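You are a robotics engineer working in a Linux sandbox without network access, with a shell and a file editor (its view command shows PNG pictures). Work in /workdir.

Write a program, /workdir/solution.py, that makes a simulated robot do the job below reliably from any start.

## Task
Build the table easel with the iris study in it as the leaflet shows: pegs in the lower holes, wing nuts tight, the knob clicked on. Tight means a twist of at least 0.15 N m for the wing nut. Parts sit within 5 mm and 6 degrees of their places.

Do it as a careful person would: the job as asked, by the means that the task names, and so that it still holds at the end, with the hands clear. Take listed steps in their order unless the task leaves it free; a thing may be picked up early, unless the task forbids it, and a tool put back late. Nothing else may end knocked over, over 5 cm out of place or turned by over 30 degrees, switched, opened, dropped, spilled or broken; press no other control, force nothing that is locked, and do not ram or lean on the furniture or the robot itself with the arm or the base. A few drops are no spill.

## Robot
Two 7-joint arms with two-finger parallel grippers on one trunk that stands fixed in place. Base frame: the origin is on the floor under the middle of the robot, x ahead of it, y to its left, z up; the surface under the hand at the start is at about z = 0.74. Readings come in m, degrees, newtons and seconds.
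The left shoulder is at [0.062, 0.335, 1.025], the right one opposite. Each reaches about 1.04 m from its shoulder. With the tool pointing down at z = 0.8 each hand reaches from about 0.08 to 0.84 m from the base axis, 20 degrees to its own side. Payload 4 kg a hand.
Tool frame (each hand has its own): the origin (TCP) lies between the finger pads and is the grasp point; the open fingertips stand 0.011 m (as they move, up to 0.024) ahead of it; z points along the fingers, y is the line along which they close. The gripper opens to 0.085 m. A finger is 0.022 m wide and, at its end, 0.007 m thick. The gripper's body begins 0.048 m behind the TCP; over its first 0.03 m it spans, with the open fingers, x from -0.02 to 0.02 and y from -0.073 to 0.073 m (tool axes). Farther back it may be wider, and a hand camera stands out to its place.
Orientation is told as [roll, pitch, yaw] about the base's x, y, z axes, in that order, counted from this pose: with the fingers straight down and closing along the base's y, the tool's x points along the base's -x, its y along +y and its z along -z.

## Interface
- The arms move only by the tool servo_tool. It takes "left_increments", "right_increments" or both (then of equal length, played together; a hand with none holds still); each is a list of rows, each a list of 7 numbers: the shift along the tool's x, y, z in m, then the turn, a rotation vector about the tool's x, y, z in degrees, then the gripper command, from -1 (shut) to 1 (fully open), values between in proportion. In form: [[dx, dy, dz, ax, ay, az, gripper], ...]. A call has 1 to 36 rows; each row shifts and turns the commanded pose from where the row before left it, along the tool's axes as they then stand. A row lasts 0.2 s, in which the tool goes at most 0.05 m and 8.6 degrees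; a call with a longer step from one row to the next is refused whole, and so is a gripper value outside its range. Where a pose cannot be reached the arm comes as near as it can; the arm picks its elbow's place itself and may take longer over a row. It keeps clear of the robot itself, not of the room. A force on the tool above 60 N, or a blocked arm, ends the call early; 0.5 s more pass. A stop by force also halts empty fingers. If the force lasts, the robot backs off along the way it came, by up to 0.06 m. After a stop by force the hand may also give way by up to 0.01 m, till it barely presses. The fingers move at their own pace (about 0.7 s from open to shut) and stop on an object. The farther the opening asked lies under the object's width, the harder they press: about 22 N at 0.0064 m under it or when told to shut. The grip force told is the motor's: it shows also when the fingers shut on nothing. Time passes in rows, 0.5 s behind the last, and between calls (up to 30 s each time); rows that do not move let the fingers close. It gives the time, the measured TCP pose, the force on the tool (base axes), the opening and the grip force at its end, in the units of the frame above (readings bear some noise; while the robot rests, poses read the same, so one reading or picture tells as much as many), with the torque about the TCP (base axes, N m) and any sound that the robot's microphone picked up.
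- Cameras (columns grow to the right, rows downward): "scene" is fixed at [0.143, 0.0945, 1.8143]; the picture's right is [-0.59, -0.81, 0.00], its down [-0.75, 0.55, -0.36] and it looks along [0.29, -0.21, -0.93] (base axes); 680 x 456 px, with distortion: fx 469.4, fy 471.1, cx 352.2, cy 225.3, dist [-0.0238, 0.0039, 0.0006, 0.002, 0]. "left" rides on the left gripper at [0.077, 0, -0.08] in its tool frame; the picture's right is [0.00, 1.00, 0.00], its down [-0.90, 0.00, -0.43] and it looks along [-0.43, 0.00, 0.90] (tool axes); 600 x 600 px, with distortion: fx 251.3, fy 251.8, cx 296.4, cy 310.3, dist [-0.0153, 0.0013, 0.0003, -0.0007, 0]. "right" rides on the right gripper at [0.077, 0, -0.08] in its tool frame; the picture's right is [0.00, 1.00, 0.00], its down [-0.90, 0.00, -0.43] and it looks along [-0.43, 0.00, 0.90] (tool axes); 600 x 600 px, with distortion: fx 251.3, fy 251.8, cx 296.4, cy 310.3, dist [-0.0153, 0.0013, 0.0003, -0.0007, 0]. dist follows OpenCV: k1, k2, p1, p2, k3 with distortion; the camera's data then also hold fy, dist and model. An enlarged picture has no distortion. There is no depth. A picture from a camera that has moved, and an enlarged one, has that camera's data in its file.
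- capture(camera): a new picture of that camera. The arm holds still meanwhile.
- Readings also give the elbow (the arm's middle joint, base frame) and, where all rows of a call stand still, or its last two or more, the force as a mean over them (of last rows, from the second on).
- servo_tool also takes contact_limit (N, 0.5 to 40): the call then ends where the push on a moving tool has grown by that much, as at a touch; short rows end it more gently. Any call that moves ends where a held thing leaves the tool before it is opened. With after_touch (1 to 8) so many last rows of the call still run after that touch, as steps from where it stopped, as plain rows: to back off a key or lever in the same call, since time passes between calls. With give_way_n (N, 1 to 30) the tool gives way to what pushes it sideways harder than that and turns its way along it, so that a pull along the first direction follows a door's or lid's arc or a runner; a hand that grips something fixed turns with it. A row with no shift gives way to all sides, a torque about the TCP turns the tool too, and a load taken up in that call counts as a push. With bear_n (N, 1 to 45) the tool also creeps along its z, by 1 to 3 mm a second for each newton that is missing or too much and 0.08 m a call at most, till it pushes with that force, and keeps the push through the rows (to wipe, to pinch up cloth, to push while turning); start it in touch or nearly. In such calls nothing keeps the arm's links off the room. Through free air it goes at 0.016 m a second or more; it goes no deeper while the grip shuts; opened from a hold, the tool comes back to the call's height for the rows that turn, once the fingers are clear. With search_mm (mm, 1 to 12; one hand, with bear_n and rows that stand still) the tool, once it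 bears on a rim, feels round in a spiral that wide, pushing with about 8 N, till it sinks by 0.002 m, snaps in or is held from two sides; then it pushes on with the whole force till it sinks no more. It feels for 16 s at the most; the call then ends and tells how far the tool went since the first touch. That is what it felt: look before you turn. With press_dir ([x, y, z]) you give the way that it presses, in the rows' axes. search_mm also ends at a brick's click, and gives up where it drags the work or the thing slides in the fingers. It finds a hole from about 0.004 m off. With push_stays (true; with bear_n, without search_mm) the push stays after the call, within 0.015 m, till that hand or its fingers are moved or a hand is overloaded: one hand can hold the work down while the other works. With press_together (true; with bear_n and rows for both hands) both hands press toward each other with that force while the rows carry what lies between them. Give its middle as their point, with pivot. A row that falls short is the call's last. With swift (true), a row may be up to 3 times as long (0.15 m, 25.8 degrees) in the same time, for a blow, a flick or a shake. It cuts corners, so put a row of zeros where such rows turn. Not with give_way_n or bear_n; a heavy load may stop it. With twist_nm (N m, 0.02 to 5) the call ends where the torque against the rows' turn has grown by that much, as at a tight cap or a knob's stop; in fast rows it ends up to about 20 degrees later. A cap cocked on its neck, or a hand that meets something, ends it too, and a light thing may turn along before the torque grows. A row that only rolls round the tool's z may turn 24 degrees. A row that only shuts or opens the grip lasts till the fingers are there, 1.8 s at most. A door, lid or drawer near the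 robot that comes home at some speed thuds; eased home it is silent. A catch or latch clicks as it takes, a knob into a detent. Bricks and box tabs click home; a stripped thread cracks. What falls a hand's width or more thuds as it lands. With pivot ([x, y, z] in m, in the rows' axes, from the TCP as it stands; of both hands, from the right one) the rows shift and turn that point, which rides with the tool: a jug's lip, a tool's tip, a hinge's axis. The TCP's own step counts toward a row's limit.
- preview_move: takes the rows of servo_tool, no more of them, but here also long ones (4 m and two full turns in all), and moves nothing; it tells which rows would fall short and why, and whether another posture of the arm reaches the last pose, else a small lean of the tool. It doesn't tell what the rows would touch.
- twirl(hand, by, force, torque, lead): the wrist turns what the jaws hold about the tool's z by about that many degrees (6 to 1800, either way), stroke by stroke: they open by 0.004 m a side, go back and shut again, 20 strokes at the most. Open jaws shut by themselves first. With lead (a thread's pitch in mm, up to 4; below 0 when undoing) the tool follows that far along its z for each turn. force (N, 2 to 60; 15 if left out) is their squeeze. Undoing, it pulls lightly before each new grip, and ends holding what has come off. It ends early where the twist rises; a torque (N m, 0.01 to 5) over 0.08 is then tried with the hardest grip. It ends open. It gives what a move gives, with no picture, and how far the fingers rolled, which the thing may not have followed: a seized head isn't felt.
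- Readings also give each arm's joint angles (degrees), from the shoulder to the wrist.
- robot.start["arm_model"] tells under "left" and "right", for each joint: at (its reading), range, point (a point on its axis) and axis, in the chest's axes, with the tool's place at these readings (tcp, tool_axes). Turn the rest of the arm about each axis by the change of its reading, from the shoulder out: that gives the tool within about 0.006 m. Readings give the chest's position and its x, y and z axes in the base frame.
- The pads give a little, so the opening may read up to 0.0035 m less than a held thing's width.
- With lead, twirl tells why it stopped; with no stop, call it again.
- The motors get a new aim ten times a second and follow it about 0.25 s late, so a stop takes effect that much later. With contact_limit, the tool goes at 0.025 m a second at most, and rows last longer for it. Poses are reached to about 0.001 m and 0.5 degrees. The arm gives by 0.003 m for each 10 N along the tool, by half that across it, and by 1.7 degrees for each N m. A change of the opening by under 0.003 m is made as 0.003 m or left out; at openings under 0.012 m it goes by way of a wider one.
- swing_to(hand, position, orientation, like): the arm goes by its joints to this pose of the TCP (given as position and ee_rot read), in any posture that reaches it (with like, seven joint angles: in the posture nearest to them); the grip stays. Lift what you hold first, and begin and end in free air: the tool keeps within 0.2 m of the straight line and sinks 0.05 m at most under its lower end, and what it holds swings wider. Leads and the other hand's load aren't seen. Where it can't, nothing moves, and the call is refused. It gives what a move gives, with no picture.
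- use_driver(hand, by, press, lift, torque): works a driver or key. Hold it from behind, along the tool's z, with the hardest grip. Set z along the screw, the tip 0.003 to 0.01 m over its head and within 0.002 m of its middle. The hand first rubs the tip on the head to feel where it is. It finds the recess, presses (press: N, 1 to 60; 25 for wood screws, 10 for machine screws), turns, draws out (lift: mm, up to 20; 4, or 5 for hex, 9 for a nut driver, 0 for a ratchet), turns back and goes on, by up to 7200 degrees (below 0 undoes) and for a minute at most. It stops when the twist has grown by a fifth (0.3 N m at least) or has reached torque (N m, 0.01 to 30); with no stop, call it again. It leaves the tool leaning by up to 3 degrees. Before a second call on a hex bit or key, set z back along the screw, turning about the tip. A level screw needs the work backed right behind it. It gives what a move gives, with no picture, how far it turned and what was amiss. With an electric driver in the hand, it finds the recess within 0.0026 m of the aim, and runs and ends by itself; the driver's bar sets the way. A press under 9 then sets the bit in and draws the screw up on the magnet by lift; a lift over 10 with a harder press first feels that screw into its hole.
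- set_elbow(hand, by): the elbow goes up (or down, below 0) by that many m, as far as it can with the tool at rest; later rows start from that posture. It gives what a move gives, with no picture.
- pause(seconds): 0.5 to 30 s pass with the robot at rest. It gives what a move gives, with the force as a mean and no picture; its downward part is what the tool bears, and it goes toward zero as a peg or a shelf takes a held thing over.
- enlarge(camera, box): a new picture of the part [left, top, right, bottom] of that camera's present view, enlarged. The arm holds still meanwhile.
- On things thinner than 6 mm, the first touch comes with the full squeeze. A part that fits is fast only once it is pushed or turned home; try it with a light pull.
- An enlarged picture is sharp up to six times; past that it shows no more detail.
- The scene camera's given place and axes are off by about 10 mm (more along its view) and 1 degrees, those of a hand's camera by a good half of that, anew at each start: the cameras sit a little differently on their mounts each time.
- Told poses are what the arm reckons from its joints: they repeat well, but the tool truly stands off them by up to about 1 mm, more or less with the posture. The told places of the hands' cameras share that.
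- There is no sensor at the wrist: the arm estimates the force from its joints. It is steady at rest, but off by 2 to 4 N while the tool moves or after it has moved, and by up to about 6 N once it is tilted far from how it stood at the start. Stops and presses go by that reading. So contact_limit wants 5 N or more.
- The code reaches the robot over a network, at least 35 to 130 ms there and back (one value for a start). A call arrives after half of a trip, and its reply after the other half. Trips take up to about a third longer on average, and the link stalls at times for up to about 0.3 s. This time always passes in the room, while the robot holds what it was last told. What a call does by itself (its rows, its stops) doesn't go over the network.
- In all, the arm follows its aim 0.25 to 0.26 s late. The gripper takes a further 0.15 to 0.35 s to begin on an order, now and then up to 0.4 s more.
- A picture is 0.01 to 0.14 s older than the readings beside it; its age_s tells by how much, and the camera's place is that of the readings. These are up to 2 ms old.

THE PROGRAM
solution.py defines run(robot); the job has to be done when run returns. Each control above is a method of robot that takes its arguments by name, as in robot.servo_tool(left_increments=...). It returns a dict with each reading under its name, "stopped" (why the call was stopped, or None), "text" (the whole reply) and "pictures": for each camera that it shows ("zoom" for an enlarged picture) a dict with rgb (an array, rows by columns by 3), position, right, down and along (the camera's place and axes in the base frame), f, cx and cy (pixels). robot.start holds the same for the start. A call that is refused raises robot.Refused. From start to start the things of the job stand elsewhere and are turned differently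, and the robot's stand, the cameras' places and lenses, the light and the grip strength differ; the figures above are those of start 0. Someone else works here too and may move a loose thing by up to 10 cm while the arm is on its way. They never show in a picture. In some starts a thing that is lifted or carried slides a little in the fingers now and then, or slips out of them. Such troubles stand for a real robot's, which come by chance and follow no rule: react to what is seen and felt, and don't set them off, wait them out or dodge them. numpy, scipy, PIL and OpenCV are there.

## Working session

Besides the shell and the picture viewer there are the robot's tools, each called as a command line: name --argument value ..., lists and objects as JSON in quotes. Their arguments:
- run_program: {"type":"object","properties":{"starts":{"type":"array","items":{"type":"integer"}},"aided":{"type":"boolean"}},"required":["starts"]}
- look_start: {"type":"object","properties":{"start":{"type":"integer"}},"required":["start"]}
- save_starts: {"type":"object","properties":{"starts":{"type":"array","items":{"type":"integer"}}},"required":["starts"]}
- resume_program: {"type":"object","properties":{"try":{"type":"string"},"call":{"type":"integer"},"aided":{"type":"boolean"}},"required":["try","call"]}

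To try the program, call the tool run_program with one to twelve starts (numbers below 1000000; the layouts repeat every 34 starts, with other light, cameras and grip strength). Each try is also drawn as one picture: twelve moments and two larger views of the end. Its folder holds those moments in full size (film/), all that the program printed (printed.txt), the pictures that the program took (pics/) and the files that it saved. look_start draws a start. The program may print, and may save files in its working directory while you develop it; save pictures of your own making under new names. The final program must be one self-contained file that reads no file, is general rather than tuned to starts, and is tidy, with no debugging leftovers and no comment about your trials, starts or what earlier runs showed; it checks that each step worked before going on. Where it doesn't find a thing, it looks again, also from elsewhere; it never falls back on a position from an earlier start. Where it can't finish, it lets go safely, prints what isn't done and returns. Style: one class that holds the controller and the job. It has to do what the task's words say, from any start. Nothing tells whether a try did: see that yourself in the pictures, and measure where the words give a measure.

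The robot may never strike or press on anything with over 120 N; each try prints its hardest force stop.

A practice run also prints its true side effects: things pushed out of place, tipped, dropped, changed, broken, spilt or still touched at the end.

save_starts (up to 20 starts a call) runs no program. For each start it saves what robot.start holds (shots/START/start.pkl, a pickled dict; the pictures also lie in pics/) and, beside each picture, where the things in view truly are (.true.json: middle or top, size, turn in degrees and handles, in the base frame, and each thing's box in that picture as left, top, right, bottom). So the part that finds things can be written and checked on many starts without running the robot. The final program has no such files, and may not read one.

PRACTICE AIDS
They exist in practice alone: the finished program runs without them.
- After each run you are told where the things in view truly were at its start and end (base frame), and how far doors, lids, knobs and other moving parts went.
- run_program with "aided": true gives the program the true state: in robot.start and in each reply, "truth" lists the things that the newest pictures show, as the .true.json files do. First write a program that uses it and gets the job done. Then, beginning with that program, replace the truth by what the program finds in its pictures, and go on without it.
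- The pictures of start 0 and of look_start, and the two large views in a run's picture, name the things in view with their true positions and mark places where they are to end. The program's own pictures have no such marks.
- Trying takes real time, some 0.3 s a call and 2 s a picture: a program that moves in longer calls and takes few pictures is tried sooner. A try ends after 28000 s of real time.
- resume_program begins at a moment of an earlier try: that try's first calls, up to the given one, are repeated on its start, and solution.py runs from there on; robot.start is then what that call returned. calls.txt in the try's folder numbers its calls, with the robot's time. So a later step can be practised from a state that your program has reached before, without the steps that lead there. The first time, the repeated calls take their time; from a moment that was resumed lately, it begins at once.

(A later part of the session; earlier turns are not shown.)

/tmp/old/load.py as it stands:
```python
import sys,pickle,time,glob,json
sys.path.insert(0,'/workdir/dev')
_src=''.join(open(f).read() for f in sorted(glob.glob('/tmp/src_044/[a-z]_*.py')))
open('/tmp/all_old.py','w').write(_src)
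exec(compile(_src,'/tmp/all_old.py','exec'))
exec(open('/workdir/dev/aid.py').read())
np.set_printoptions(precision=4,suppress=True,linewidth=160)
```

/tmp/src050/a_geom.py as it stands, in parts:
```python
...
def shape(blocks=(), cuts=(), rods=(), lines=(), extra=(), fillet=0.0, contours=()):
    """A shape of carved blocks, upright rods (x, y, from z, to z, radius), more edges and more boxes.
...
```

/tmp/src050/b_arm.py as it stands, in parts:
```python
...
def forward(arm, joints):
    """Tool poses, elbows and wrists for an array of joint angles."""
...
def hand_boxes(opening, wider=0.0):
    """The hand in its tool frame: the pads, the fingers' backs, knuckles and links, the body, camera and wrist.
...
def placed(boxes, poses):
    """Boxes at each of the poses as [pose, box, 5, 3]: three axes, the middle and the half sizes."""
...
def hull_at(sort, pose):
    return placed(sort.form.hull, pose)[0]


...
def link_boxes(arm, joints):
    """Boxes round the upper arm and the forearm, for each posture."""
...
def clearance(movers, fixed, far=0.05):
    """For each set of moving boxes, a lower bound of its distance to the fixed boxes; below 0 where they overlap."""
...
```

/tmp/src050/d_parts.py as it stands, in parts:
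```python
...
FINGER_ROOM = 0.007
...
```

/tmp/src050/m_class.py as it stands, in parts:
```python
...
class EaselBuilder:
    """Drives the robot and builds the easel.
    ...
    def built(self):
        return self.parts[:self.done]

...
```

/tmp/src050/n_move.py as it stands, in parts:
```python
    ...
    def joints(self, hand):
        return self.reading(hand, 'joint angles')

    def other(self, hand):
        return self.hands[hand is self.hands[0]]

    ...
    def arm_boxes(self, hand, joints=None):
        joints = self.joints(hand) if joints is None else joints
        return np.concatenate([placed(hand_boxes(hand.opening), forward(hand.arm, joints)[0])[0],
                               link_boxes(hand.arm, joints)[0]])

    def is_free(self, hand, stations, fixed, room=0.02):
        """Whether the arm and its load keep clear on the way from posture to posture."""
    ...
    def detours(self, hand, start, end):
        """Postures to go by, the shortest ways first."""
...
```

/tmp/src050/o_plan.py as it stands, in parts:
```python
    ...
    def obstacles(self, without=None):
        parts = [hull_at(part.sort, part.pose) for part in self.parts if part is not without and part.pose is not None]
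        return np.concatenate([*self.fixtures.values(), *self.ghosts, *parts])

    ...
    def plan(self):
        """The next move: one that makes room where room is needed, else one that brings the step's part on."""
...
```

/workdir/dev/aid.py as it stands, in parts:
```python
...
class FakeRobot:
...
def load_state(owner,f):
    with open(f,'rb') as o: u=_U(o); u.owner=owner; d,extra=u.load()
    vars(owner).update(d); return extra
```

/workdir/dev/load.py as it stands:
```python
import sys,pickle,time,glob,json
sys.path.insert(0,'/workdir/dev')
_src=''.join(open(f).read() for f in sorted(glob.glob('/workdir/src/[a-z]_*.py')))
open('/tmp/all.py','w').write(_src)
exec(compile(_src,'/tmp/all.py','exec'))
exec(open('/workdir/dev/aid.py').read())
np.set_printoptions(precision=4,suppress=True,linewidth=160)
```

```bash
cd /workdir && cat src/b_arm.py
```

```text
# ---------------------------------------------------------------- the arms

def spins(axis, angles):
    """Rotation matrices about y or z, for an array of angles in radians."""
    c, s, zero, one = np.cos(angles), np.sin(angles), np.zeros_like(angles), np.ones_like(angles)
    rows = (c, zero, s, zero, one, zero, -s, zero, c) if axis == 'y' else (c, -s, zero, s, c, zero, zero, zero, one)
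    return np.stack(rows, -1).reshape(np.shape(angles) + (3, 3))


def make_arm(model, chest):
    """The arm's measures when it stands straight up, its joints turning about z and y by turns."""
    back, points, axes = np.eye(4), [], []
    for at, point, axis in zip(model['at'], model['point'], model['axis']):
        points.append(apply(back, point))
        axes.append(back[:3, :3] @ axis)
        back = about(points[-1], turn(axes[-1], -at)) @ back
    tool = back @ frame(np.array(model['tool_axes']).T, model['tcp'])
    tool[:3, :3] = np.round(tool[:3, :3])
    return Record(shoulder=chest + (points[0][0], points[0][1], points[1][2]), range=np.array(model['range'], float),
                  signs=np.sign([a[2 - i % 2] for i, a in enumerate(axes)]), tool=tool[:3, :3],
                  offsets=(points[2][1] - points[0][1], points[4][1] - points[2][1]),
                  lengths=(points[3][2] - points[1][2], points[5][2] - points[3][2], tool[2, 3] - points[5][2]))


def forward(arm, joints):
    """Tool poses, elbows and wrists for an array of joint angles."""
    q = np.radians(np.asarray(joints, float) * arm.signs)
    upper = spins('z', q[..., 0]) @ spins('y', q[..., 1])
    rolled = upper @ spins('z', q[..., 2])
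    fore = rolled @ spins('y', q[..., 3])
    hand = fore @ spins('z', q[..., 4]) @ spins('y', q[..., 5]) @ spins('z', q[..., 6])
    elbow = arm.shoulder + upper @ (0, arm.offsets[0], arm.lengths[0])
    wrist = elbow + rolled[..., 1] * arm.offsets[1] + fore[..., 2] * arm.lengths[1]
    pose = np.zeros(q.shape[:-1] + (4, 4))
    pose[..., :3, :3], pose[..., :3, 3], pose[..., 3, 3] = hand @ arm.tool, wrist + hand[..., 2] * arm.lengths[2], 1
    return pose, elbow, wrist


ARM_ROLLS = np.arange(-120.0, 121.0, 20.0)


def postures(arm, poses, rolls=ARM_ROLLS):
    """Joint angles [pose, posture, joint] for each roll of the upper arm and both ways of the wrist; NaN if none."""
    (a, b), (upper, fore, hand) = arm.offsets, arm.lengths
    to = (poses[:, :3, 3] - poses[:, :3, 2] * hand - arm.shoulder)[:, None]
    q3 = np.radians(rolls * arm.signs[2])[None] + np.zeros((len(poses), 1))
    c3, s3 = np.cos(q3), np.sin(q3)
    with np.errstate(invalid='ignore'):
        rest = (to ** 2).sum(2) - a * a - b * b - upper ** 2 - fore ** 2 - 2 * a * b * c3
        q4 = np.arctan2(a * s3, upper) + arm.signs[3] * np.arccos(rest / (2 * fore * np.hypot(upper, a * s3)))
        x, y = fore * np.sin(q4) * c3 - b * s3, a + fore * np.sin(q4) * s3 + b * c3
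        z = upper + fore * np.cos(q4)
        q2 = np.arccos(to[..., 2] / np.hypot(x, z)) - np.arctan2(x, z)
    q1 = np.arctan2(to[..., 1], to[..., 0]) - np.arctan2(y, np.cos(q2) * x + np.sin(q2) * z)
    base = spins('z', q1) @ spins('y', q2) @ spins('z', q3) @ spins('y', q4)
    m = base.swapaxes(-1, -2) @ (poses[:, None, :3, :3] @ arm.tool.T)
    q5, q7 = np.arctan2(m[..., 1, 2], m[..., 0, 2]), np.arctan2(m[..., 2, 1], -m[..., 2, 0])
    q6 = np.arccos(np.clip(m[..., 2, 2], -1, 1))
    q = np.concatenate([np.stack([q1, q2, q3, q4, q5, q6, q7], -1),
                        np.stack([q1, q2, q3, q4, q5 + np.pi, -q6, q7 + np.pi], -1)], 1)
    return (np.degrees(q) * arm.signs + 180) % 360 - 180


def strain(arm, joints):
    """What a posture costs: little with the elbow up and the joints far from their ends, infinite beyond them."""
    q = np.nan_to_num(joints)
    room = np.minimum(q - arm.range[:, 0], arm.range[:, 1] - q)
    swing, lift = (np.radians(q[..., i] * arm.signs[i]) for i in (0, 1))
    inward = -arm.lengths[0] * np.sin(lift) * np.sin(swing) * np.sign(arm.shoulder[1])
    cost = ((np.maximum(25 - room, 0) / 20) ** 2).sum(-1) + (np.maximum(35 - q[..., 3], 0) / 20) ** 2
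    cost += (np.maximum(25 - np.abs(q[..., 5]), 0) / 15) ** 2 + (np.maximum(15 - np.abs(q[..., 1]), 0) / 15) ** 2
    cost += (q[..., 2] / 110) ** 2 + 0.3 * (q[..., 5] < 0) + (np.maximum(inward - 0.22, 0) / 0.1) ** 2
    cost += (np.maximum(0.08 - arm.lengths[0] * np.cos(lift), 0) / 0.1) ** 2
    usable = np.isfinite(joints).all(-1) & (room > 4).all(-1) & (q[..., 3] > 12) & (np.abs(q[..., 0]) < 130)
    return np.where(usable, cost, np.inf)


def track(arm, joints, poses):
    """The joint angles along the poses when the joints move as little as they can; None where they can't follow."""
    path = []
    for pose in poses:
        for _ in range(8):
            tools = forward(arm, joints + np.vstack([np.zeros(7), 0.01 * np.eye(7)]))[0]
            tools = np.concatenate([tools, pose[None]])
            spin = tools[1:, :3, :3] @ tools[0, :3, :3].T
            change = np.hstack([tools[1:, :3, 3] - tools[0, :3, 3],
                                0.15 * (spin[:, [2, 0, 1], [1, 2, 0]] - spin[:, [1, 2, 0], [2, 0, 1]])])
            if np.linalg.norm(change[7]) < 0.001:
                break
            slope = change[:7].T / 0.01
            joints = joints + slope.T @ np.linalg.solve(slope @ slope.T + 2e-8 * np.eye(6), change[7])
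        else:
            return None
        if (joints < arm.range[:, 0] + 2).any() or (joints > arm.range[:, 1] - 2).any():
            return None
        path.append(joints)


def straight(start, end, pace=0.04, spin=7.5):
    """Poses on the straight way from one pose to another, so many metres and degrees apart at the most."""
    distance, angle = apart(start, end)
    count = int(max(np.ceil(distance / pace - 1e-6), np.ceil(angle / spin - 1e-6), 1))
    return [between(start, end, (i + 1) / count) for i in range(count)]


def by_joints(arm, start, end):
    """Joint angles on the straight way between two postures, so close that the tool takes one row for each."""
    tools = forward(arm, np.linspace(start, end, 41))[0]
    cosines = (np.einsum('nij,nij->n', tools[1:, :3, :3], tools[:-1, :3, :3]) - 1) / 2
    rows = np.maximum(np.linalg.norm(np.diff(tools[:, :3, 3], axis=0), axis=1) / 0.045,
                      np.degrees(np.arccos(np.clip(cosines, -1, 1))) / 8)
    rows = np.cumsum(np.append(0, np.maximum(rows, np.abs(end - start).max() / 40 / 12) + 1e-6))
    shares = np.interp(np.linspace(0, rows[-1], int(rows[-1]) + 2)[1:], rows, np.linspace(0, 1, 41))
    return start + shares[:, None] * (end - start)


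# ---------------------------------------------------------------- keeping clear

def fingertip(opening):
    """How far the fingertips stand ahead of the TCP."""
    return 0.0243 - 0.057 + np.sqrt(0.057 ** 2 - (opening / 2 - 0.005) ** 2)


def hand_boxes(opening, wider=0.0):
    """The hand in its tool frame: the pads, the fingers' backs, knuckles and links, the body, camera and wrist.

    The fingers' boxes also hold them when they are opened so much wider.
    """
    inner, outer = opening / 2 / MM, (opening + wider) / 2 / MM
    tip, root = fingertip(opening) / MM, fingertip(opening + wider) / MM - 38
    finger = [(22, (inner, outer + 7), (root, tip)), (17, (inner + 7, outer + 14), (root, tip - 6)),
              (40, (inner + 1, outer + 34), (root - 20, tip - 38)),
              (40, (min(inner + 1, 20), 71 + outer / 7), (-93, -39))]
    return np.array([block(x, sorted((side * y[0], side * y[1])), z) for x, y, z in finger for side in (-1, 1)]
                    + [block(46, 88, (-104, -45)), block(82, 82, (-255, -98)), block((-59, -30), 40, (-126, -80)),
                       block((60, 105), 40, (-122, -76)), block((35, 70), 18, (-132, -98)),
                       block((30, 83), 96, (-177, -133)), block(110, 110, (-365, -255))])


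def placed(boxes, poses):
    """Boxes at each of the poses as [pose, box, 5, 3]: three axes, the middle and the half sizes."""
    poses = np.reshape(poses, (-1, 4, 4))
    out = np.empty((len(poses), boxes.shape[-3], 5, 3))
    out[:, :, :3] = poses[:, None, :3, :3].swapaxes(-1, -2)
    out[:, :, 3] = boxes.mean(-1) @ poses[:, :3, :3].swapaxes(-1, -2) + poses[:, None, :3, 3]
    out[:, :, 4] = (boxes[..., 1] - boxes[..., 0]) / 2
    return out


def hull_at(sort, pose):
    return placed(sort.form.hull, pose)[0]


def grown(boxes, by):
    boxes = boxes.copy()
    boxes[..., 4, :] += by
    return boxes


def as_blockers(boxes, slack):
    """Placed boxes as things that block a view: each with its extents, its pose and how much smaller it counts."""
    return [(np.stack([-box[4], box[4]], 1)[None], frame(box[:3].T, box[3]), slack) for box in boxes]


def link_boxes(arm, joints):
    """Boxes round the upper arm and the forearm, for each posture."""
    _, elbow, wrist = forward(arm, np.reshape(joints, (-1, 7)))
    ends = [np.broadcast_to(arm.shoulder, elbow.shape), elbow, wrist]
    out = np.empty((len(elbow), 2, 5, 3))
    for i, radius in enumerate((0.06, 0.052)):
        along = unit(ends[i + 1] - ends[i])
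        side = unit(np.cross(along, (0.01, 0.02, 1.0)))
        out[:, i, 0], out[:, i, 1], out[:, i, 2] = side, np.cross(along, side), along
        out[:, i, 3], out[:, i, 4] = (ends[i] + ends[i + 1]) / 2 + 0.02 * along, radius
        out[:, i, 4, 2] = np.linalg.norm(ends[i + 1] - ends[i], axis=1) / 2 + 0.03
    return out


def clearance(movers, fixed, far=0.05):
    """For each set of moving boxes, a lower bound of its distance to the fixed boxes; below 0 where they overlap."""
    least = np.full(len(movers), far)
    if not len(fixed) or not len(movers):
        return least
    if len(movers) > 400:
        return np.concatenate([clearance(movers[k:k + 400], fixed, far) for k in range(0, len(movers), 400)])
    radius = np.linalg.norm(movers[..., 4, :], axis=-1)
    local = (movers[..., 3, :].reshape(-1, 3) @ fixed[:, :3].reshape(-1, 3).T).reshape(radius.shape + (-1, 3))
    outside = np.maximum(np.abs(local - np.einsum('nij,nj->ni', fixed[:, :3], fixed[:, 3])) - fixed[:, 4], 0)
    k, m, n = np.nonzero((outside ** 2).sum(-1) < (radius[..., None] + far) ** 2)
    a, b = movers[k, m], fixed[n]
    axes = np.concatenate([a[:, :3], b[:, :3], np.cross(a[:, :3, None], b[:, None, :3]).reshape(-1, 9, 3)], 1)
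    length = np.linalg.norm(axes, axis=2)
    gap = np.abs(axes @ (a[:, 3] - b[:, 3])[..., None])
    for box in (a, b):
        gap = gap - np.abs(axes @ box[:, :3].swapaxes(1, 2)) @ box[:, 4, :, None]
    np.minimum.at(least, k, np.where(length > 1e-3, gap[..., 0] / np.maximum(length, 1e-3), -1).max(1, initial=-1))
    return least


def lowest(movers):
    """The height of the lowest corner of each set of boxes."""
    return (movers[..., 3, 2] - (np.abs(movers[..., :3, 2]) * movers[..., 4, :]).sum(-1)).min(-1)
```

```bash
cd /workdir && export OMP_NUM_THREADS=1 && cat > /tmp/t76.py <<'EOF'
exec(open('/workdir/dev/load.py').read())
b=EaselBuilder(FakeRobot(0)); load_state(b,'/workdir/runs/050_start76/state636.pkl')
h=b.hands[1]; a=b.joints(h); e=np.array([30,63,0,31,14,82,108.])
print(a,h.opening,b.site, h.arm.range)
path=np.linspace(a,e,25); tools=forward(h.arm,path)[0]
easel=np.concatenate([hull_at(p.sort,p.pose) for p in b.built()])
for q,t in zip(path,tools):
    hb=placed(hand_boxes(0.035),t)
    g=[clearance(hb[:,i:i+1],easel,0.2)[0] for i in range(hb.shape[1])]
    print(q.round(),t[:3,3].round(3),t[:3,2].round(2),round(min(g),3),int(np.argmin(g)),clearance(link_boxes(h.arm,q),easel,.2).round(3))
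EOF
python3 /tmp/t76.py; ls runs/050_start76/pics | tail -8
```

```text
[ 96.9  41.1  66.8 133.8  46.5 -30.4 106.4] 0.065 [[-0.862   0.5069  0.0019  0.558 ]
 [-0.5069 -0.862   0.0008  0.0745]
 [ 0.002  -0.0003  1.      0.7392]
 [ 0.      0.      0.      1.    ]] [[-175.  175.]
 [-126.  126.]
 [-175.  175.]
 [   2.  145.]
 [-175.  175.]
 [-117.  117.]
 [-175.  175.]]
[ 97.  41.  67. 134.  46. -30. 106.] [0.437 0.015 0.893] [ 0.61  0.36 -0.71] 0.032 0 [0.2]
[ 94.  42.  64. 130.  45. -26. 106.] [0.466 0.019 0.894] [ 0.64  0.32 -0.7 ] 0.006 1 [0.2]
[ 91.  43.  61. 125.  44. -21. 107.] [0.493 0.022 0.896] [ 0.67  0.27 -0.69] -0.006 1 [0.2]
[ 89.  44.  58. 121.  42. -16. 107.] [0.518 0.025 0.897] [ 0.7   0.23 -0.68] -0.013 1 [0.194]
[ 86.  45.  56. 117.  41. -12. 107.] [0.542 0.027 0.898] [ 0.72  0.19 -0.67] -0.022 8 [0.183]
[ 83.  46.  53. 112.  40.  -7. 107.] [0.564 0.029 0.898] [ 0.74  0.15 -0.66] -0.025 8 [0.171]
[ 80.  47.  50. 108.  38.  -2. 107.] [0.585 0.031 0.898] [ 0.75  0.11 -0.65] -0.015 8 [0.158]
[ 77.  47.  47. 104.  37.   2. 107.] [0.604 0.032 0.898] [ 0.76  0.07 -0.65] -0.019 9 [0.144]
[ 75.  48.  45. 100.  36.   7. 107.] [0.621 0.032 0.897] [ 0.76  0.02 -0.65] -0.01 9 [0.128]
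[ 72.  49.  42.  95.  34.  12. 107.] [0.637 0.032 0.895] [ 0.76 -0.02 -0.65] -0.013 11 [0.112]
[ 69.  50.  39.  91.  33.  16. 107.] [0.651 0.031 0.893] [ 0.75 -0.05 -0.66] -0.024 13 [0.095]
[ 66.  51.  36.  87.  32.  21. 107.] [0.663 0.029 0.89 ] [ 0.74 -0.09 -0.67] -0.021 13 [0.078]
[ 63.  52.  33.  82.  30.  26. 107.] [0.674 0.027 0.888] [ 0.72 -0.13 -0.68] -0.012 13 [0.075]
[ 61.  53.  31.  78.  29.  30. 107.] [0.683 0.024 0.885] [ 0.7  -0.16 -0.7 ] -0.012 7 [0.078]
[ 58.  54.  28.  74.  28.  35. 107.] [0.691 0.021 0.882] [ 0.67 -0.19 -0.72] -0.004 7 [0.082]
[ 55.  55.  25.  70.  26.  40. 107.] [0.698 0.017 0.88 ] [ 0.64 -0.21 -0.74] 0.008 7 [0.093]
[ 52.  56.  22.  65.  25.  45. 107.] [0.703 0.012 0.877] [ 0.6  -0.23 -0.76] 0.012 13 [0.108]
[ 50.  57.  19.  61.  23.  49. 108.] [0.707 0.008 0.876] [ 0.56 -0.25 -0.79] 0.01 13 [0.105]
[ 47.  58.  17.  57.  22.  54. 108.] [0.71  0.003 0.875] [ 0.51 -0.26 -0.82] 0.008 13 [0.112]
[ 44.  58.  14.  52.  21.  59. 108.] [ 0.712 -0.003  0.875] [ 0.46 -0.26 -0.85] 0.005 13 [0.12]
[ 41.  59.  11.  48.  19.  63. 108.] [ 0.714 -0.009  0.876] [ 0.41 -0.26 -0.87] 0.003 13 [0.13]
[ 38.  60.   8.  44.  18.  68. 108.] [ 0.714 -0.015  0.878] [ 0.35 -0.25 -0.9 ] 0.015 13 [0.142]
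[ 36.  61.   6.  40.  17.  73. 108.] [ 0.714 -0.022  0.882] [ 0.3  -0.23 -0.93] 0.022 11 [0.156]
[ 33.  62.   3.  35.  15.  77. 108.] [ 0.713 -0.029  0.887] [ 0.24 -0.2  -0.95] 0.033 11 [0.171]
[ 30.  63.   0.  31.  14.  82. 108.] [ 0.712 -0.038  0.894] [ 0.18 -0.17 -0.97] 0.047 11 [0.187]
676_zoom.json
676_zoom.png
679_zoom.json
679_zoom.png
682_zoom.json
682_zoom.png
685_zoom.json
685_zoom.png
```

```bash
cd /workdir && export OMP_NUM_THREADS=1 && cat > /tmp/t76.py <<'EOF'
exec(open('/workdir/dev/load.py').read())
b=EaselBuilder(FakeRobot(0)); load_state(b,'/workdir/runs/050_start76/state636.pkl')
m=b.plan(); h=m.hand; self=b
print(m.pick, m.cost, h.name)
h.opening=min(h.opening,m.width+FINGER_ROOM)
fixed = np.concatenate([self.obstacles(h.load), self.arm_boxes(self.other(h))])
start=b.joints(h); joints=m.pick
for room in (0.02,0.008):
    for n,vias in enumerate(self.detours(h,start,joints)):
        if self.is_free(h,[start,*vias,joints],fixed,room):
            print(room,n,[v.round() for v in vias]); break
e=np.array([30,63,0,31,14,82,108.])
print(self.is_free(h,[start,e],fixed,0.008))
path=np.linspace(start,e,25); tools=forward(h.arm,path)[0]
movers=placed(hand_boxes(h.opening),tools)
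print(clearance(movers,fixed,0.03).round(3))
print(clearance(link_boxes(h.arm,path)[:,1:],fixed,0.03).round(3))
print(clearance(link_boxes(h.arm,path)[:,1:],self.arm_boxes(self.other(h)),0.03).round(3))
for k,v in self.fixtures.items(): print(k,clearance(link_boxes(h.arm,path)[:,1:],v,0.03).round(3)[:5], clearance(movers,v,0.03).round(3)[:5])
EOF
python3 /tmp/t76.py
```

```text
[ 30.464   67.2382   0.      32.0707  14.5782  76.0803 106.3236] 1.8960555707972198 right
0.02 1 [array([ 30.,  63.,  -0.,  31.,  14.,  82., 108.])]
0.008 0 []
True
[ 0.03   0.006 -0.006 -0.013 -0.022 -0.025 -0.015 -0.019 -0.01  -0.013 -0.024 -0.021 -0.012 -0.012 -0.004  0.008  0.012  0.01   0.008  0.005  0.003  0.015
  0.022  0.03   0.03 ]
[-0.044 -0.032 -0.019 -0.005  0.008  0.021  0.03   0.03   0.03   0.03   0.03   0.03   0.03   0.03   0.03   0.03   0.03   0.03   0.03   0.03   0.03   0.03
  0.03   0.03   0.03 ]
[0.03 0.03 0.03 0.03 0.03 0.03 0.03 0.03 0.03 0.03 0.03 0.03 0.03 0.03 0.03 0.03 0.03 0.03 0.03 0.03 0.03 0.03 0.03 0.03 0.03]
robot [-0.044 -0.032 -0.019 -0.005  0.008] [0.03 0.03 0.03 0.03 0.03]
leaflet [0.03 0.03 0.03 0.03 0.03] [0.03 0.03 0.03 0.03 0.03]
wall [0.03 0.03 0.03 0.03 0.03] [0.03 0.03 0.03 0.03 0.03]
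rack [0.03 0.03 0.03 0.03 0.03] [0.03 0.03 0.03 0.03 0.03]
```

```bash
cd /workdir && grep -n "nut\|^With" runs/050_start79/printed.txt | grep -v "verify\|meas \|OFF" | cut -c1-200 | head -60
```

```text
2:[37 #19]   detect left 0.7 [('sole', [0.699, 0.014, 0.754]), ('foot', [0.568, 0.107, 0.766]), ('foot', [0.702, -0.105, 0.766]), ('upright', [0.609, 0.22, 0.749]), ('peg', [0.64, -0.122, 0.747]), ('p
11:[37 #19]   LOSE nut sight_in
16:[37 #19]   detect scene 0.75 [('foot', [0.702, -0.108, 0.766]), ('foot', [0.564, 0.107, 0.766]), ('trough', [0.446, 0.215, 0.748]), ('nut', [0.563, -0.071, 0.746]), ('mast', [0.512, 0.202, 0.752]),
21:[37 #19]   detect scene 0.65 [('nut', [0.785, 0.175, 0.746])] cpu 0.65
31:With 0 parts in place: the foot slipped out of the fingers.
41:[109 #45] PLAN 0 nut right stage 3.49 w 34 (0.558,-0.070,0.764) tilt 0 dir 168 camup 0.0 | (0.384,0.075,0.764) tilt 58 dir 130 camup 0.8 cpu 0.13
43:[117 #47]   look nut mark 0.94 True share 0.9 scores [54, -19] up [0. 1. 0.] moved [1.03 0.65] 0.45 true 
46:[136 #60]   look nut mark 0.76 True share 0.83 scores [36, 0, -4, -3, -4, -1] up [0. 0. 1.] moved [0.48 0.39] 2.1 true 
55:[156 #74] PLAN shove nut left 2.79 (0.756,0.197,0.766) tilt 35 dir -75 camup 0.0 (0.793,0.184,0.766) tilt 35 dir -75 camup 0.0
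57:[174 #77]   look nut mark 0.79 True share 0.83 scores [36, -14] up [0. 1. 0.] moved [-0.44 -0.11] 0.31 true 
58:[186 #82]   LOSE nut shove
59:[186 #83]   detect left 0.72 [('nut', [0.8, 0.159, 0.746])] cpu 0.54
60:[186 #83] PLAN shove nut left 8.39 (0.797,0.173,0.779) tilt 25 dir -75 camup -0.3 (0.776,0.291,0.779) tilt 25 dir -75 camup -0.3
61:[193 #85]   look nut mark 0.92 True share 0.89 scores [46, -10] up [0. 1. 0.] moved [0.57 0.01] 4.13 true 
62:[209 #90]   LOSE nut shove
63:[209 #91]   detect left 0.72 [('nut', [0.8, 0.159, 0.746])] cpu 0.49
64:[209 #91] PLAN shove nut left 8.4 (0.796,0.173,0.779) tilt 25 dir -75 camup -0.3 (0.776,0.291,0.779) tilt 25 dir -75 camup -0.3
65:[215 #93]   look nut mark 0.89 True share 0.83 scores [40, -12] up [0. 1. 0.] moved [1.03 0.13] 3.17 true 
66:[232 #98]   LOSE nut shove
67:[232 #99]   detect left 0.72 [('nut', [0.8, 0.159, 0.746])] cpu 0.49
68:[232 #99] PLAN shove nut left 8.4 (0.797,0.173,0.779) tilt 25 dir -75 camup -0.3 (0.776,0.291,0.779) tilt 25 dir -75 camup -0.3
69:[238 #101]   look nut mark 0.92 True share 0.88 scores [45, -15] up [0. 1. 0.] moved [0.75 0.36] 3.38 true 
70:[254 #106]   LOSE nut shove
71:[254 #107]   detect left 0.72 [('nut', [0.8, 0.159, 0.746])] cpu 0.51
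152:With 4 parts in place: swing_to was refused: it found no way there; nothing moved.
167:With 4 parts in place: swing_to was refused: it found no way there; nothing moved.
286:[813 #449] PLAN 10 nut right seat 0.73 w 13 (0.380,0.081,0.767) tilt 0 dir -135 camup -0.0 | (0.561,0.002,0.975) tilt 0 dir 138 camup -0.0 cpu 0.64
287:[818 #451]   look nut mark 0.8 True share 0.75 scores [26, -8, 6, 5, 0, 4, -2, -5, -3, 0] up [0. 0. 1.] moved [-0.81 -0.08] 0.02 true 
291:With 10 parts in place: the nut sits askew in the fingers.
293:[839 #465]   look nut mark 0.74 True share 0.73 scores [29, -5, -8, -6, -6, 4, -4, -2, 3, 2] up [0. 0. 1.] moved [-0.02 -0.62] 7.67 true 
306:[878 #482] PLAN 10 nut right seat 1.19 w 13 (0.379,0.080,0.767) tilt 0 dir -143 camup 0.0 | (0.561,0.001,0.975) tilt 0 dir 63 camup 0.0 cpu 0.66
307:[891 #485]   look nut mark 0.76 True share 0.74 scores [30, -1, -14, -4, -5, -1, 1, -4, -5, 1] up [0. 0. 1.] moved [0.76 1.39] 1.2 true 
316:[919 #504]   drive nut offset [0. 0.] is [-0.26  0.19] aim-tool [ 0.32 -0.15] true 
322:[926 #510]   drive nut offset [-0.  -0.2] is [-0.05  0.15] aim-tool [ 0.1  -0.25] true 
325:[930 #515]   seated True nut [80.    0.82] [0.11 0.13 0.67] [  0.12   0.11 178.49] true 
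327:[934 #518]   above nut [86.    0.79] 208.64 [ 0.03  0.    0.17 -4.5 ] true 
331:[949 #524]   above nut [89.    0.81] 207.87 [ 0.28 -0.26 -0.26 17.55] true 
342:[985 #535]   above nut [89.    0.79] 205.77 [ 0.14 -0.04 -0.11 14.15] true 
353:[1023 #546]   above nut [88.    0.82] 203.87 [-0.06  0.02  0.1   2.62] true 
369:[1062 #563]   above nut [79.    0.81] 201.89 [  -0.16    0.1    -0.41 -104.25] true 
381:[1114 #581] PLAN shove nut right 1.27 (0.778,0.121,0.766) tilt 35 dir 60 camup 0.0 (0.791,0.143,0.766) tilt 35 dir 60 camup 0.0
387:[1144 #589]   look nut mark 0.85 True share 0.89 scores [38, -16] up [0. 1. 0.] moved [ 0.76 -0.85] 3.24 true 
389:[1156 #594]   LOSE nut shove
393:[1171 #602]   detect left 0.72 [('nut', [0.809, 0.172, 0.746])] cpu 0.71
394:[1171 #602]   LOSE nut disbelieve
395:With 11 parts in place: there is no way to bring the nut to its seat.
398:[1186 #609]   detect left 0.72 [('nut', [0.809, 0.172, 0.746])] cpu 0.68
399:[1186 #609]   LOSE nut disbelieve
400:With 11 parts in place: there is no way to bring the nut to its seat.
404:[1201 #616]   detect left 0.66 [('nut', [0.809, 0.172, 0.746])] cpu 0.71
405:[1201 #616]   LOSE nut disbelieve
406:With 11 parts in place: there is no way to bring the nut to its seat.
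421:[1236 #638]   detect left 0.66 [('nut', [0.872, -0.523, 0.749])] cpu 0.54
422:[1236 #638]   LOSE nut disbelieve
423:With 11 parts in place: there is no way to bring the nut to its seat.
448:With 11 parts in place: the nut is not to be found.
477:[1393 #713]   detect scene 0.66 [('nut', [0.81, 0.172, 0.746])] cpu 1.04
478:[1393 #713]   LOSE nut disbelieve
479:With 11 parts in place: there is no way to bring the nut to its seat.
482:[1404 #718]   detect left 0.72 [('nut', [0.809, 0.172, 0.746])] cpu 0.74
```

```bash
cd /workdir && grep -v "OFF\|  easel " runs/050_start83/printed.txt | cut -c1-200 | grep -B22 -A6 "nut slipped"
```

```text
[778 #471]   pushed; easel moved [0.75 0.35 1.72] 0.04
[778 #471] PLAN 11 nut left stage 4.59 w 34 (0.755,0.054,0.766) tilt 15 dir 19 camup 0.3 | (0.637,-0.119,0.766) tilt 15 dir -10 camup 0.3 cpu 0.68
[783 #472]     swing 1 right [  7.  68.  20.  84.  88. -94.  61.] -> [  2.  52.  15.  86.  66. -49.  78.] off [-1. -0. -1. -0.  0.  1.  0.] 
[786 #473]     swing 1 right [  1.  51.  14.  86.  67. -48.  78.] -> [-4. 35. 10. 88. 44. -4. 95.] off [ 1. -0.  1.  0.  5. -0. -6.] 
[789 #474]     swing 1 right [-3. 35. 11. 88. 49. -4. 90.] -> [ -9.  19.   6.  90.  25.  41. 110.] off [-0. -0. -0.  0.  0.  0. -0.] 
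[792 #475]     swing 1 right [ -9.  19.   5.  90.  25.  41. 110.] -> [-15.   2.   0.  92.   0.  86. 130.] off [-0. -0. -0.  0.  0.  0.  0.] 
[800 #476]     swing 3 left [ 65.  12.  98.  93. -12.  88. 108.] -> [ 26.  63.  -0.  31.  11.  75. -46.] off [ 0.  0.  2. -0. -2.  0.  1.] 
[801 #478]   look nut mark 0.86 True share 0.85 scores [50, 0] up [ 0.  1. -0.] moved [-1.25 -0.11] 0.26 true 
[801 #479]   verify scene (nut 0.00), mast 0.90, (study 0.00), clamp 0.85, knob 0.87
[811 #486]   hold True 225 0.83 slid [-1.76  0.18  0.84] [-0.1   0.34  0.37] true 
[817 #491]   look nut mark 0.82 True share 0.75 scores [39, -5, 38, -7, -8, -12] up [-0.  1. -0.] moved [0.87 2.11] 0.14 true 
[817 #491] PLAN 11 nut right stage 5.29 w 34 (0.637,-0.117,0.764) tilt 0 dir -0 camup -0.0 | (0.513,-0.081,0.764) tilt 58 dir 10 camup 0.8 cpu 0.09
[823 #493]     swing 2 left [ 39.  58.  -5.  43.  13.  68. -36.] -> [50. 36. 47. 62. -1. 84. 38.] off [-0. -0. -0.  0.  0. -0. -0.] 
[827 #494]     swing 2 left [50. 36. 47. 63. -0. 84. 38.] -> [ 62.  14.  99.  82. -14. 100. 111.] off [ 2. -3. -2.  0.  3. -1. -4.] 
[834 #496]     swing 2 right [-16.   2.  -0.  92.   0.  86. 130.] -> [ -6.  30. -20.  77. -72.   8.  40.] off [ 1. -0.  2. -0.  0.  1. -1.] 
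[837 #497]     swing 1 right [ -5.  30. -18.  77. -72.   9.  39.] -> [  -1.   44.  -29.   70. -108.  -31.   -6.] off [ 0. -0.  0.  0.  1.  0. -1.] 
[840 #498]     swing 1 right [  -1.   44.  -29.   70. -108.  -30.   -7.] -> [   4.   59.  -40.   63. -144.  -70.  -51.] off [ 0. -0.  0.  0. -0. -0.  0.] 
[840 #499]   look nut mark 0.91 True share 0.9 scores [53, 7] up [-0.  1. -0.] moved [ 1.38 -1.33] 0.66 true 
[840 #500]   verify scene (nut 0.00), mast 0.98, study 0.88, clamp 0.85, knob 0.88
[855 #507]   hold True 243 0.81 slid [ 0.74 -0.31  0.06] [ 0.   -0.04  0.78] true 
[856 #508]     call servo_tool ['advance', 'lay', 'run_through'] F [ 0.1 -1.2  1.1] stopped in row 2 (right hand): the held thing left the tool; the comma [] []
[856 #508]   LOSE nut feel_load
With 11 parts in place: the nut slipped out of the fingers.
[858 #509]     call servo_tool ['tb', 'back_off', 'set_jaws'] F [ 0.6 -1.3  1.2] None ['heard: thud'] []
[860 #511]   detect right 0.72 [] cpu 0.11
[868 #512]     swing 3 right [ 32.  50. -19. 137. -39. -71.   9.] -> [-15.   2.   0.  92.   0.  86. 130.] off [-0. -0. -0.  0.  0. -0. -0.] 
[868 #513]   detect scene 0.72 [] cpu 0.3
[877 #518]   detect right 0.72 [] cpu 0.26
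[877 #518]   detect right 0.66 [] cpu 0.25
```

```bash
cd /workdir && grep -v "OFF\|  easel \|verify" runs/050_start85/printed.txt | cut -c1-200 | grep -B7 -A1 "nut slipped"
```

```text
[801 #501]   meas drive off [-0.65  0.68  0.2 ] [ 0.3  -0.78  0.21] part [168.     0.92] mates [41.    0.93] [0. 0.] F [-1.6  0.   5.1]
[804 #504]   seated True rail [189.     0.97] [-0.06  0.5  -0.04] [ 0.31 -0.63  0.1 ] true 
[804 #504] PLAN 10 nut left stage 1.99 w 34 (0.291,-0.254,0.764) tilt 0 dir 122 camup 0.0 | (0.466,0.043,0.764) tilt 58 dir -150 camup 0.8 cpu 0.74
[812 #507]   look nut mark 0.92 True share 0.9 scores [52, 7] up [-0.  1.  0.] moved [ 0.14 -0.4 ] 1.25 true 
[828 #515]   hold True 239 0.73 slid [-1.25 -0.51 -0.94] [0.17 2.42 8.03] true 
[831 #517]     call servo_tool ['push', 'push'] F [0.4 2.7 2.5] stopped in row 5 (left hand): the held thing left the tool; the comman [] []
[832 #518]   LOSE nut feel_load
With 10 parts in place: the nut slipped out of the fingers.
[837 #521]   detect left 0.72 [] cpu 0.52
--
[861 #532]   look nut mark 0.91 True share 0.9 scores [52, 14] up [ 0.  1. -0.] moved [-1.01 -1.23] 0.86 true 
[876 #540]   hold True 236 0.75 slid [-0.56  0.01 -0.24] [0.   0.29 1.37] true 
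[882 #545]   look nut mark 0.73 True share 0.83 scores [35, -3, -7, 2, -6, -2] up [0. 0. 1.] moved [0.06 0.59] 3.07 true 
[882 #545] PLAN 10 nut right seat 0.71 w 13 (0.379,0.040,0.767) tilt 0 dir -22 camup -0.0 | (0.498,-0.329,0.974) tilt 0 dir -119 camup -0.0 cpu 0.09
[889 #548]   look nut mark 0.76 True share 0.82 scores [31, 4, 0, -2, 2, 1] up [0. 0. 1.] moved [ 0.39 -0.54] 0.77 true 
[900 #554]     call servo_tool ['approach', 'travel', 'run_through'] F [-0.9  0.   0.6] stopped in row 14 (right hand): the held thing left the tool; the comm ['heard: thud'] []
[900 #554]   LOSE nut feel_load
With 10 parts in place: the nut slipped out of the fingers.
[900 #554] REVIEW
--
[981 #595]   detect right 0.66 [] cpu 0.31
[985 #597]   detect right 0.66 [] cpu 0.66
[992 #600]   detect left 0.66 [] cpu 0.45
[994 #602]   detect left 0.66 [] cpu 0.68
[994 #602] PLAN 10 nut right stage 4.57 w 34 (0.477,0.054,0.764) tilt 0 dir -121 camup -0.0 | (0.456,0.045,0.764) tilt 58 dir -50 camup 0.8 cpu 0.75
[1003 #605]   look nut mark 0.92 True share 0.88 scores [51, 4] up [ 0.  1. -0.] moved [ 0.2  -0.41] 1.4 true 
[1012 #612]   LOSE nut feel_load
With 10 parts in place: the nut slipped out of the fingers.
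[1018 #616]   detect right 0.72 [('nut', [0.514, -0.004, 0.746])] cpu 0.46
```

```bash
cd /workdir && for s in 76 77 79 80; do echo "== $s"; grep -v "OFF\|  easel \|verify\|  swing\|detect" runs/050_start$s/printed.txt | cut -c1-175 | grep -B5 "slipped\|askew" | grep -v "LOSE\|^--"; done
```

```text
== 76
[232 #105]   look clamp mark 0.87 True share 0.96 scores [119, 60, 23, 57] up [0. 0. 1.] moved [-1.75  0.23] 0.14 true 
[232 #105] PLAN 0 sole left stage 4.17 w 42 (0.685,0.079,0.789) tilt 30 dir 46 camup -0.5 | (0.690,0.385,0.789) tilt 30 dir 110 camup -0.5 cpu 0.42
[240 #108]   look sole mark 0.58 True share 0.91 scores [130, 43] up [0. 0. 1.] moved [-0.28  1.27] 0.28 true 
[249 #114]     call servo_tool ['bring', 'travel', 'run_through'] F [-2.8 -0.6  0.5] stopped in row 2 (left hand): the held thing left the tool; the comman [] []
With 0 parts in place: the sole slipped out of the fingers.
[269 #124] PLAN 0 sole left stage 4.34 w 42 (0.688,0.083,0.789) tilt 30 dir 45 camup 0.5 | (0.690,0.385,0.789) tilt 30 dir 110 camup 0.5 cpu 0.24
[294 #126]   look sole mark 0.79 True share 0.95 scores [91, 41] up [0. 0. 1.] moved [-0.17 -0.27] 0.07 true 
[302 #131]     call servo_tool ['advance', 'pick', 'run_through'] F [-3.1 -1.3  0.9] stopped in row 5 (left hand): the held thing left the tool; the comman [] []
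With 0 parts in place: the sole slipped out of the fingers.
[309 #136] PLAN 0 sole left stage 4.02 w 42 (0.733,0.036,0.789) tilt 30 dir 45 camup 0.5 | (0.790,0.365,0.789) tilt 30 dir 70 camup 0.5 cpu 0.25
[312 #138]   look sole mark 0.77 True share 0.91 scores [84, 38] up [0. 0. 1.] moved [-0.21 -0.01] 0.14 true 
[321 #144]     call servo_tool ['bring', 'travel', 'run_through'] F [-1.9 -0.8  1.1] stopped in row 3 (left hand): the held thing left the tool; the comman [] []
With 0 parts in place: the sole slipped out of the fingers.
[566 #313]   meas drive off [ 0.1  -0.33 -0.28] [0.15 0.08 0.27] part [215.     0.92] mates [132.     0.93] F [ 0.2 -1.1  2.3]
[569 #316]   seated True foot [169.     0.95] [-0.54 -0.12 -0.01] [0.18 0.15 0.25] true 
[569 #316] PLAN 3 upright left seat 1.64 w 18 (0.729,-0.050,0.769) tilt 30 dir -50 camup 0.5 | (0.608,0.129,0.866) tilt 60 dir -60 camup -0.9 cpu 1.11
[590 #320]   look upright mark 0.84 True share 1.0 scores [111, 62, 21, 48] up [ 0. -1.  0.] moved [-0.49 -0.08] 0.47 true 
With 3 parts in place: the upright slipped out of the fingers.
== 77
[586 #341] PLAN 9 nut right stage 7.34 w 9 (0.655,-0.042,0.771) tilt 30 dir 129 camup 0.5 | (0.666,-0.102,0.771) tilt 30 dir 120 camup 0.5 cpu 0.62
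[598 #345]   look nut mark 0.89 True share 0.84 scores [41, 8] up [-0.  1.  0.] moved [ 1.31 -0.08] 0.43 true 
[607 #352]   hold True 110 0.79 slid [-1.12  0.31  1.18] [-0.12 -0.    0.24] true 
[609 #353]     call servo_tool ['advance', 'lay', 'run_through'] F [1.  2.  1.9] stopped in row 3 (right hand): the held thing left the tool; the comma [] []
With 9 parts in place: the nut slipped out of the fingers.
[943 #508]   look nut mark 0.92 True share 0.86 scores [50, -16] up [0. 1. 0.] moved [1.3  1.89] 0.07 true 
[943 #508] PLAN 11 nut right stage 2.31 w 34 (0.664,-0.102,0.764) tilt 0 dir -14 camup 0.0 | (0.660,-0.107,0.764) tilt 58 dir 90 camup 0.8 cpu 0.08
[948 #510]   look nut mark 0.72 True share 0.81 scores [45, -2] up [0. 1. 0.] moved [-1.1   0.21] 0.63 true 
[962 #517]     call servo_tool ['bring', 'travel', 'run_through'] F [1.  0.8 0.5] stopped in row 24 (right hand): the held thing left the tool; the comm ['heard: thud'] []
With 11 parts in place: the nut slipped out of the fingers.
[982 #533]   look nut mark 0.91 True share 0.86 scores [28, 42, 30, -14, 51, 8] up [0. 1. 0.] moved [1.52 4.36] 0.17 true 
[982 #533] PLAN 11 nut right stage 1.02 w 34 (0.701,-0.095,0.764) tilt 0 dir -9 camup 0.0 | (0.660,-0.107,0.764) tilt 58 dir 90 camup 0.8 cpu 0.09
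[984 #535]   look nut mark 0.91 True share 0.86 scores [47, 2] up [-0.  1.  0.] moved [0.06 0.45] 0.15 true 
[994 #542]     call servo_tool ['bring', 'travel', 'run_through'] F [-0.2  2.4  3.2] stopped in row 1 (right hand): the held thing left the tool; the comma [] []
With 11 parts in place: the nut slipped out of the fingers.
[1012 #554]   hold True 230 0.79 slid [ 0.14  0.74 -0.3 ] [-0.    0.23 -1.85] true 
[1018 #559]   look nut mark 0.61 True share 0.51 scores [9, -16, 8, -17, -17, -2, -2, 5, 0, 13] up [-0. -0.  1.] moved [-0.49  0.14] 5.68 true 
[1018 #559] PLAN 11 nut right seat 0.84 w 13 (0.680,-0.060,0.767) tilt 0 dir -6 camup -0.0 | (0.559,0.026,0.977) tilt 0 dir -57 camup -0.0 cpu 0.03
[1022 #561]   look nut mark 0.8 True share 0.84 scores [39, 4, 0, -1, -2, 5] up [-0. -0.  1.] moved [0.4  1.33] 11.89 true 
[1032 #568]   hold False 87 0.41 slid [0. 0. 0.] [0. 0. 0.] true 
With 11 parts in place: the nut sits askew in the fingers.
== 79
[37 #19] site [ 0.61 -0.05] -45.0 done 0 cpu 11.35
[37 #19] PLAN 0 foot right stage 0.85 w 72 (0.695,-0.107,0.779) tilt 30 dir 46 camup 0.5 | (0.793,0.061,0.779) tilt 30 dir 40 camup 0.5 cpu 1.83
[71 #21]   look foot mark 0.89 True share 0.92 scores [100, 47, -13, -10] up [0. 0. 1.] moved [-0.02 -1.  ] 0.12 true 
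[81 #27]     call servo_tool ['bring', 'travel', 'run_through'] F [0.  0.6 0.6] stopped in row 6 (right hand): the held thing left the tool; the comma [] []
With 0 parts in place: the foot slipped out of the fingers.
[809 #446]   meas drive off [-0.21  1.53  0.6 ] [ 0.27  0.03 -0.3 ] part [144.     0.94] mates [0. 0.] [8.   0.88] F [ 0.2 -0.7  2.9]
[813 #449]   seated True rail [176.     0.93] [-0.39  1.07  0.01] [ 0.32  0.11 -0.02] true 
[813 #449] PLAN 10 nut right seat 0.73 w 13 (0.380,0.081,0.767) tilt 0 dir -135 camup -0.0 | (0.561,0.002,0.975) tilt 0 dir 138 camup -0.0 cpu 0.64
[818 #451]   look nut mark 0.8 True share 0.75 scores [26, -8, 6, 5, 0, 4, -2, -5, -3, 0] up [0. 0. 1.] moved [-0.81 -0.08] 0.02 true 
[828 #458]   hold False 109 0.44 slid [0. 0. 0.] [0. 0. 0.] true 
With 10 parts in place: the nut sits askew in the fingers.
== 80
[374 #250]   seated True peg [44.   0.8] [-0.73 -0.73 -0.16] [ 0.07 -1.2   0.2 ] true 
[374 #250] PLAN 7 trough left seat 0.96 w 34 (0.458,0.218,0.765) tilt 0 dir 46 camup -0.0 | (0.553,-0.133,0.785) tilt 0 dir 68 camup -0.0 cpu 0.86
[382 #253]   look trough mark 0.95 True share 0.91 scores [165, 71] up [0. 0. 1.] moved [ 0.45 -0.49] 0.05 true 
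[389 #258]     call servo_tool ['advance', 'pick', 'run_through'] F [-1.  -0.4 -0.7] stopped in row 5 (left hand): the held thing left the tool; the comman [] []
With 7 parts in place: the trough slipped out of the fingers.
[994 #583]   pushed; easel moved [0.8  0.67 0.07] 0.27
[994 #583] PLAN 12 mast left seat 1.83 w 10 (0.506,0.199,0.767) tilt 45 dir -135 camup 0.7 | (0.571,-0.072,0.974) tilt 45 dir -15 camup -0.7 cpu 0.8
[1008 #587]   look mast mark 0.98 True share 0.97 scores [80, 80] up [1. 0. 0.] moved [0.65 0.16] 0.08 true 
[1015 #592]     call servo_tool ['advance', 'pick', 'run_through'] F [ 1.9  0.4 -1.9] stopped in row 5 (left hand): the held thing left the tool; the comman [] []
With 12 parts in place: the mast slipped out of the fingers.
```

```bash
cd /workdir && ls runs/050_start79/film; python3 dev/mont.py /tmp/m.png 2 680 runs/050_start79/film/00_0s.png runs/050_start79/film/11_*.png runs/050_start83/film/08_*.png runs/050_start85/film/11_*.png; cat dev/mont.py | head -20
```

```text
00_0s.png
01_71s.png
02_117s.png
03_174s.png
04_252s.png
05_350s.png
06_497s.png
07_682s.png
08_939s.png
09_1101s.png
10_1287s.png
11_1481s.png
import sys,cv2,numpy as np,os
out=sys.argv[1]; cols=int(sys.argv[2]); S=int(sys.argv[3]); ims=[]
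for f in sys.argv[4:]:
    im=cv2.imread(f); k=S/max(im.shape[:2]); im=cv2.resize(im,None,fx=k,fy=k,interpolation=cv2.INTER_AREA if k<1 else cv2.INTER_CUBIC)
    ims.append(im); cv2.putText(im,os.path.basename(f)[:-4],(4,16),0,.5,(0,255,255),1)
H=max(i.shape[0] for i in ims); W=max(i.shape[1] for i in ims)
ims=[cv2.copyMakeBorder(i,0,H-i.shape[0],0,W-i.shape[1],0) for i in ims]
while len(ims)%cols: ims.append(ims[0]*0)
cv2.imwrite(out,np.vstack([np.hstack(ims[i:i+cols]) for i in range(0,len(ims),cols)]))
```

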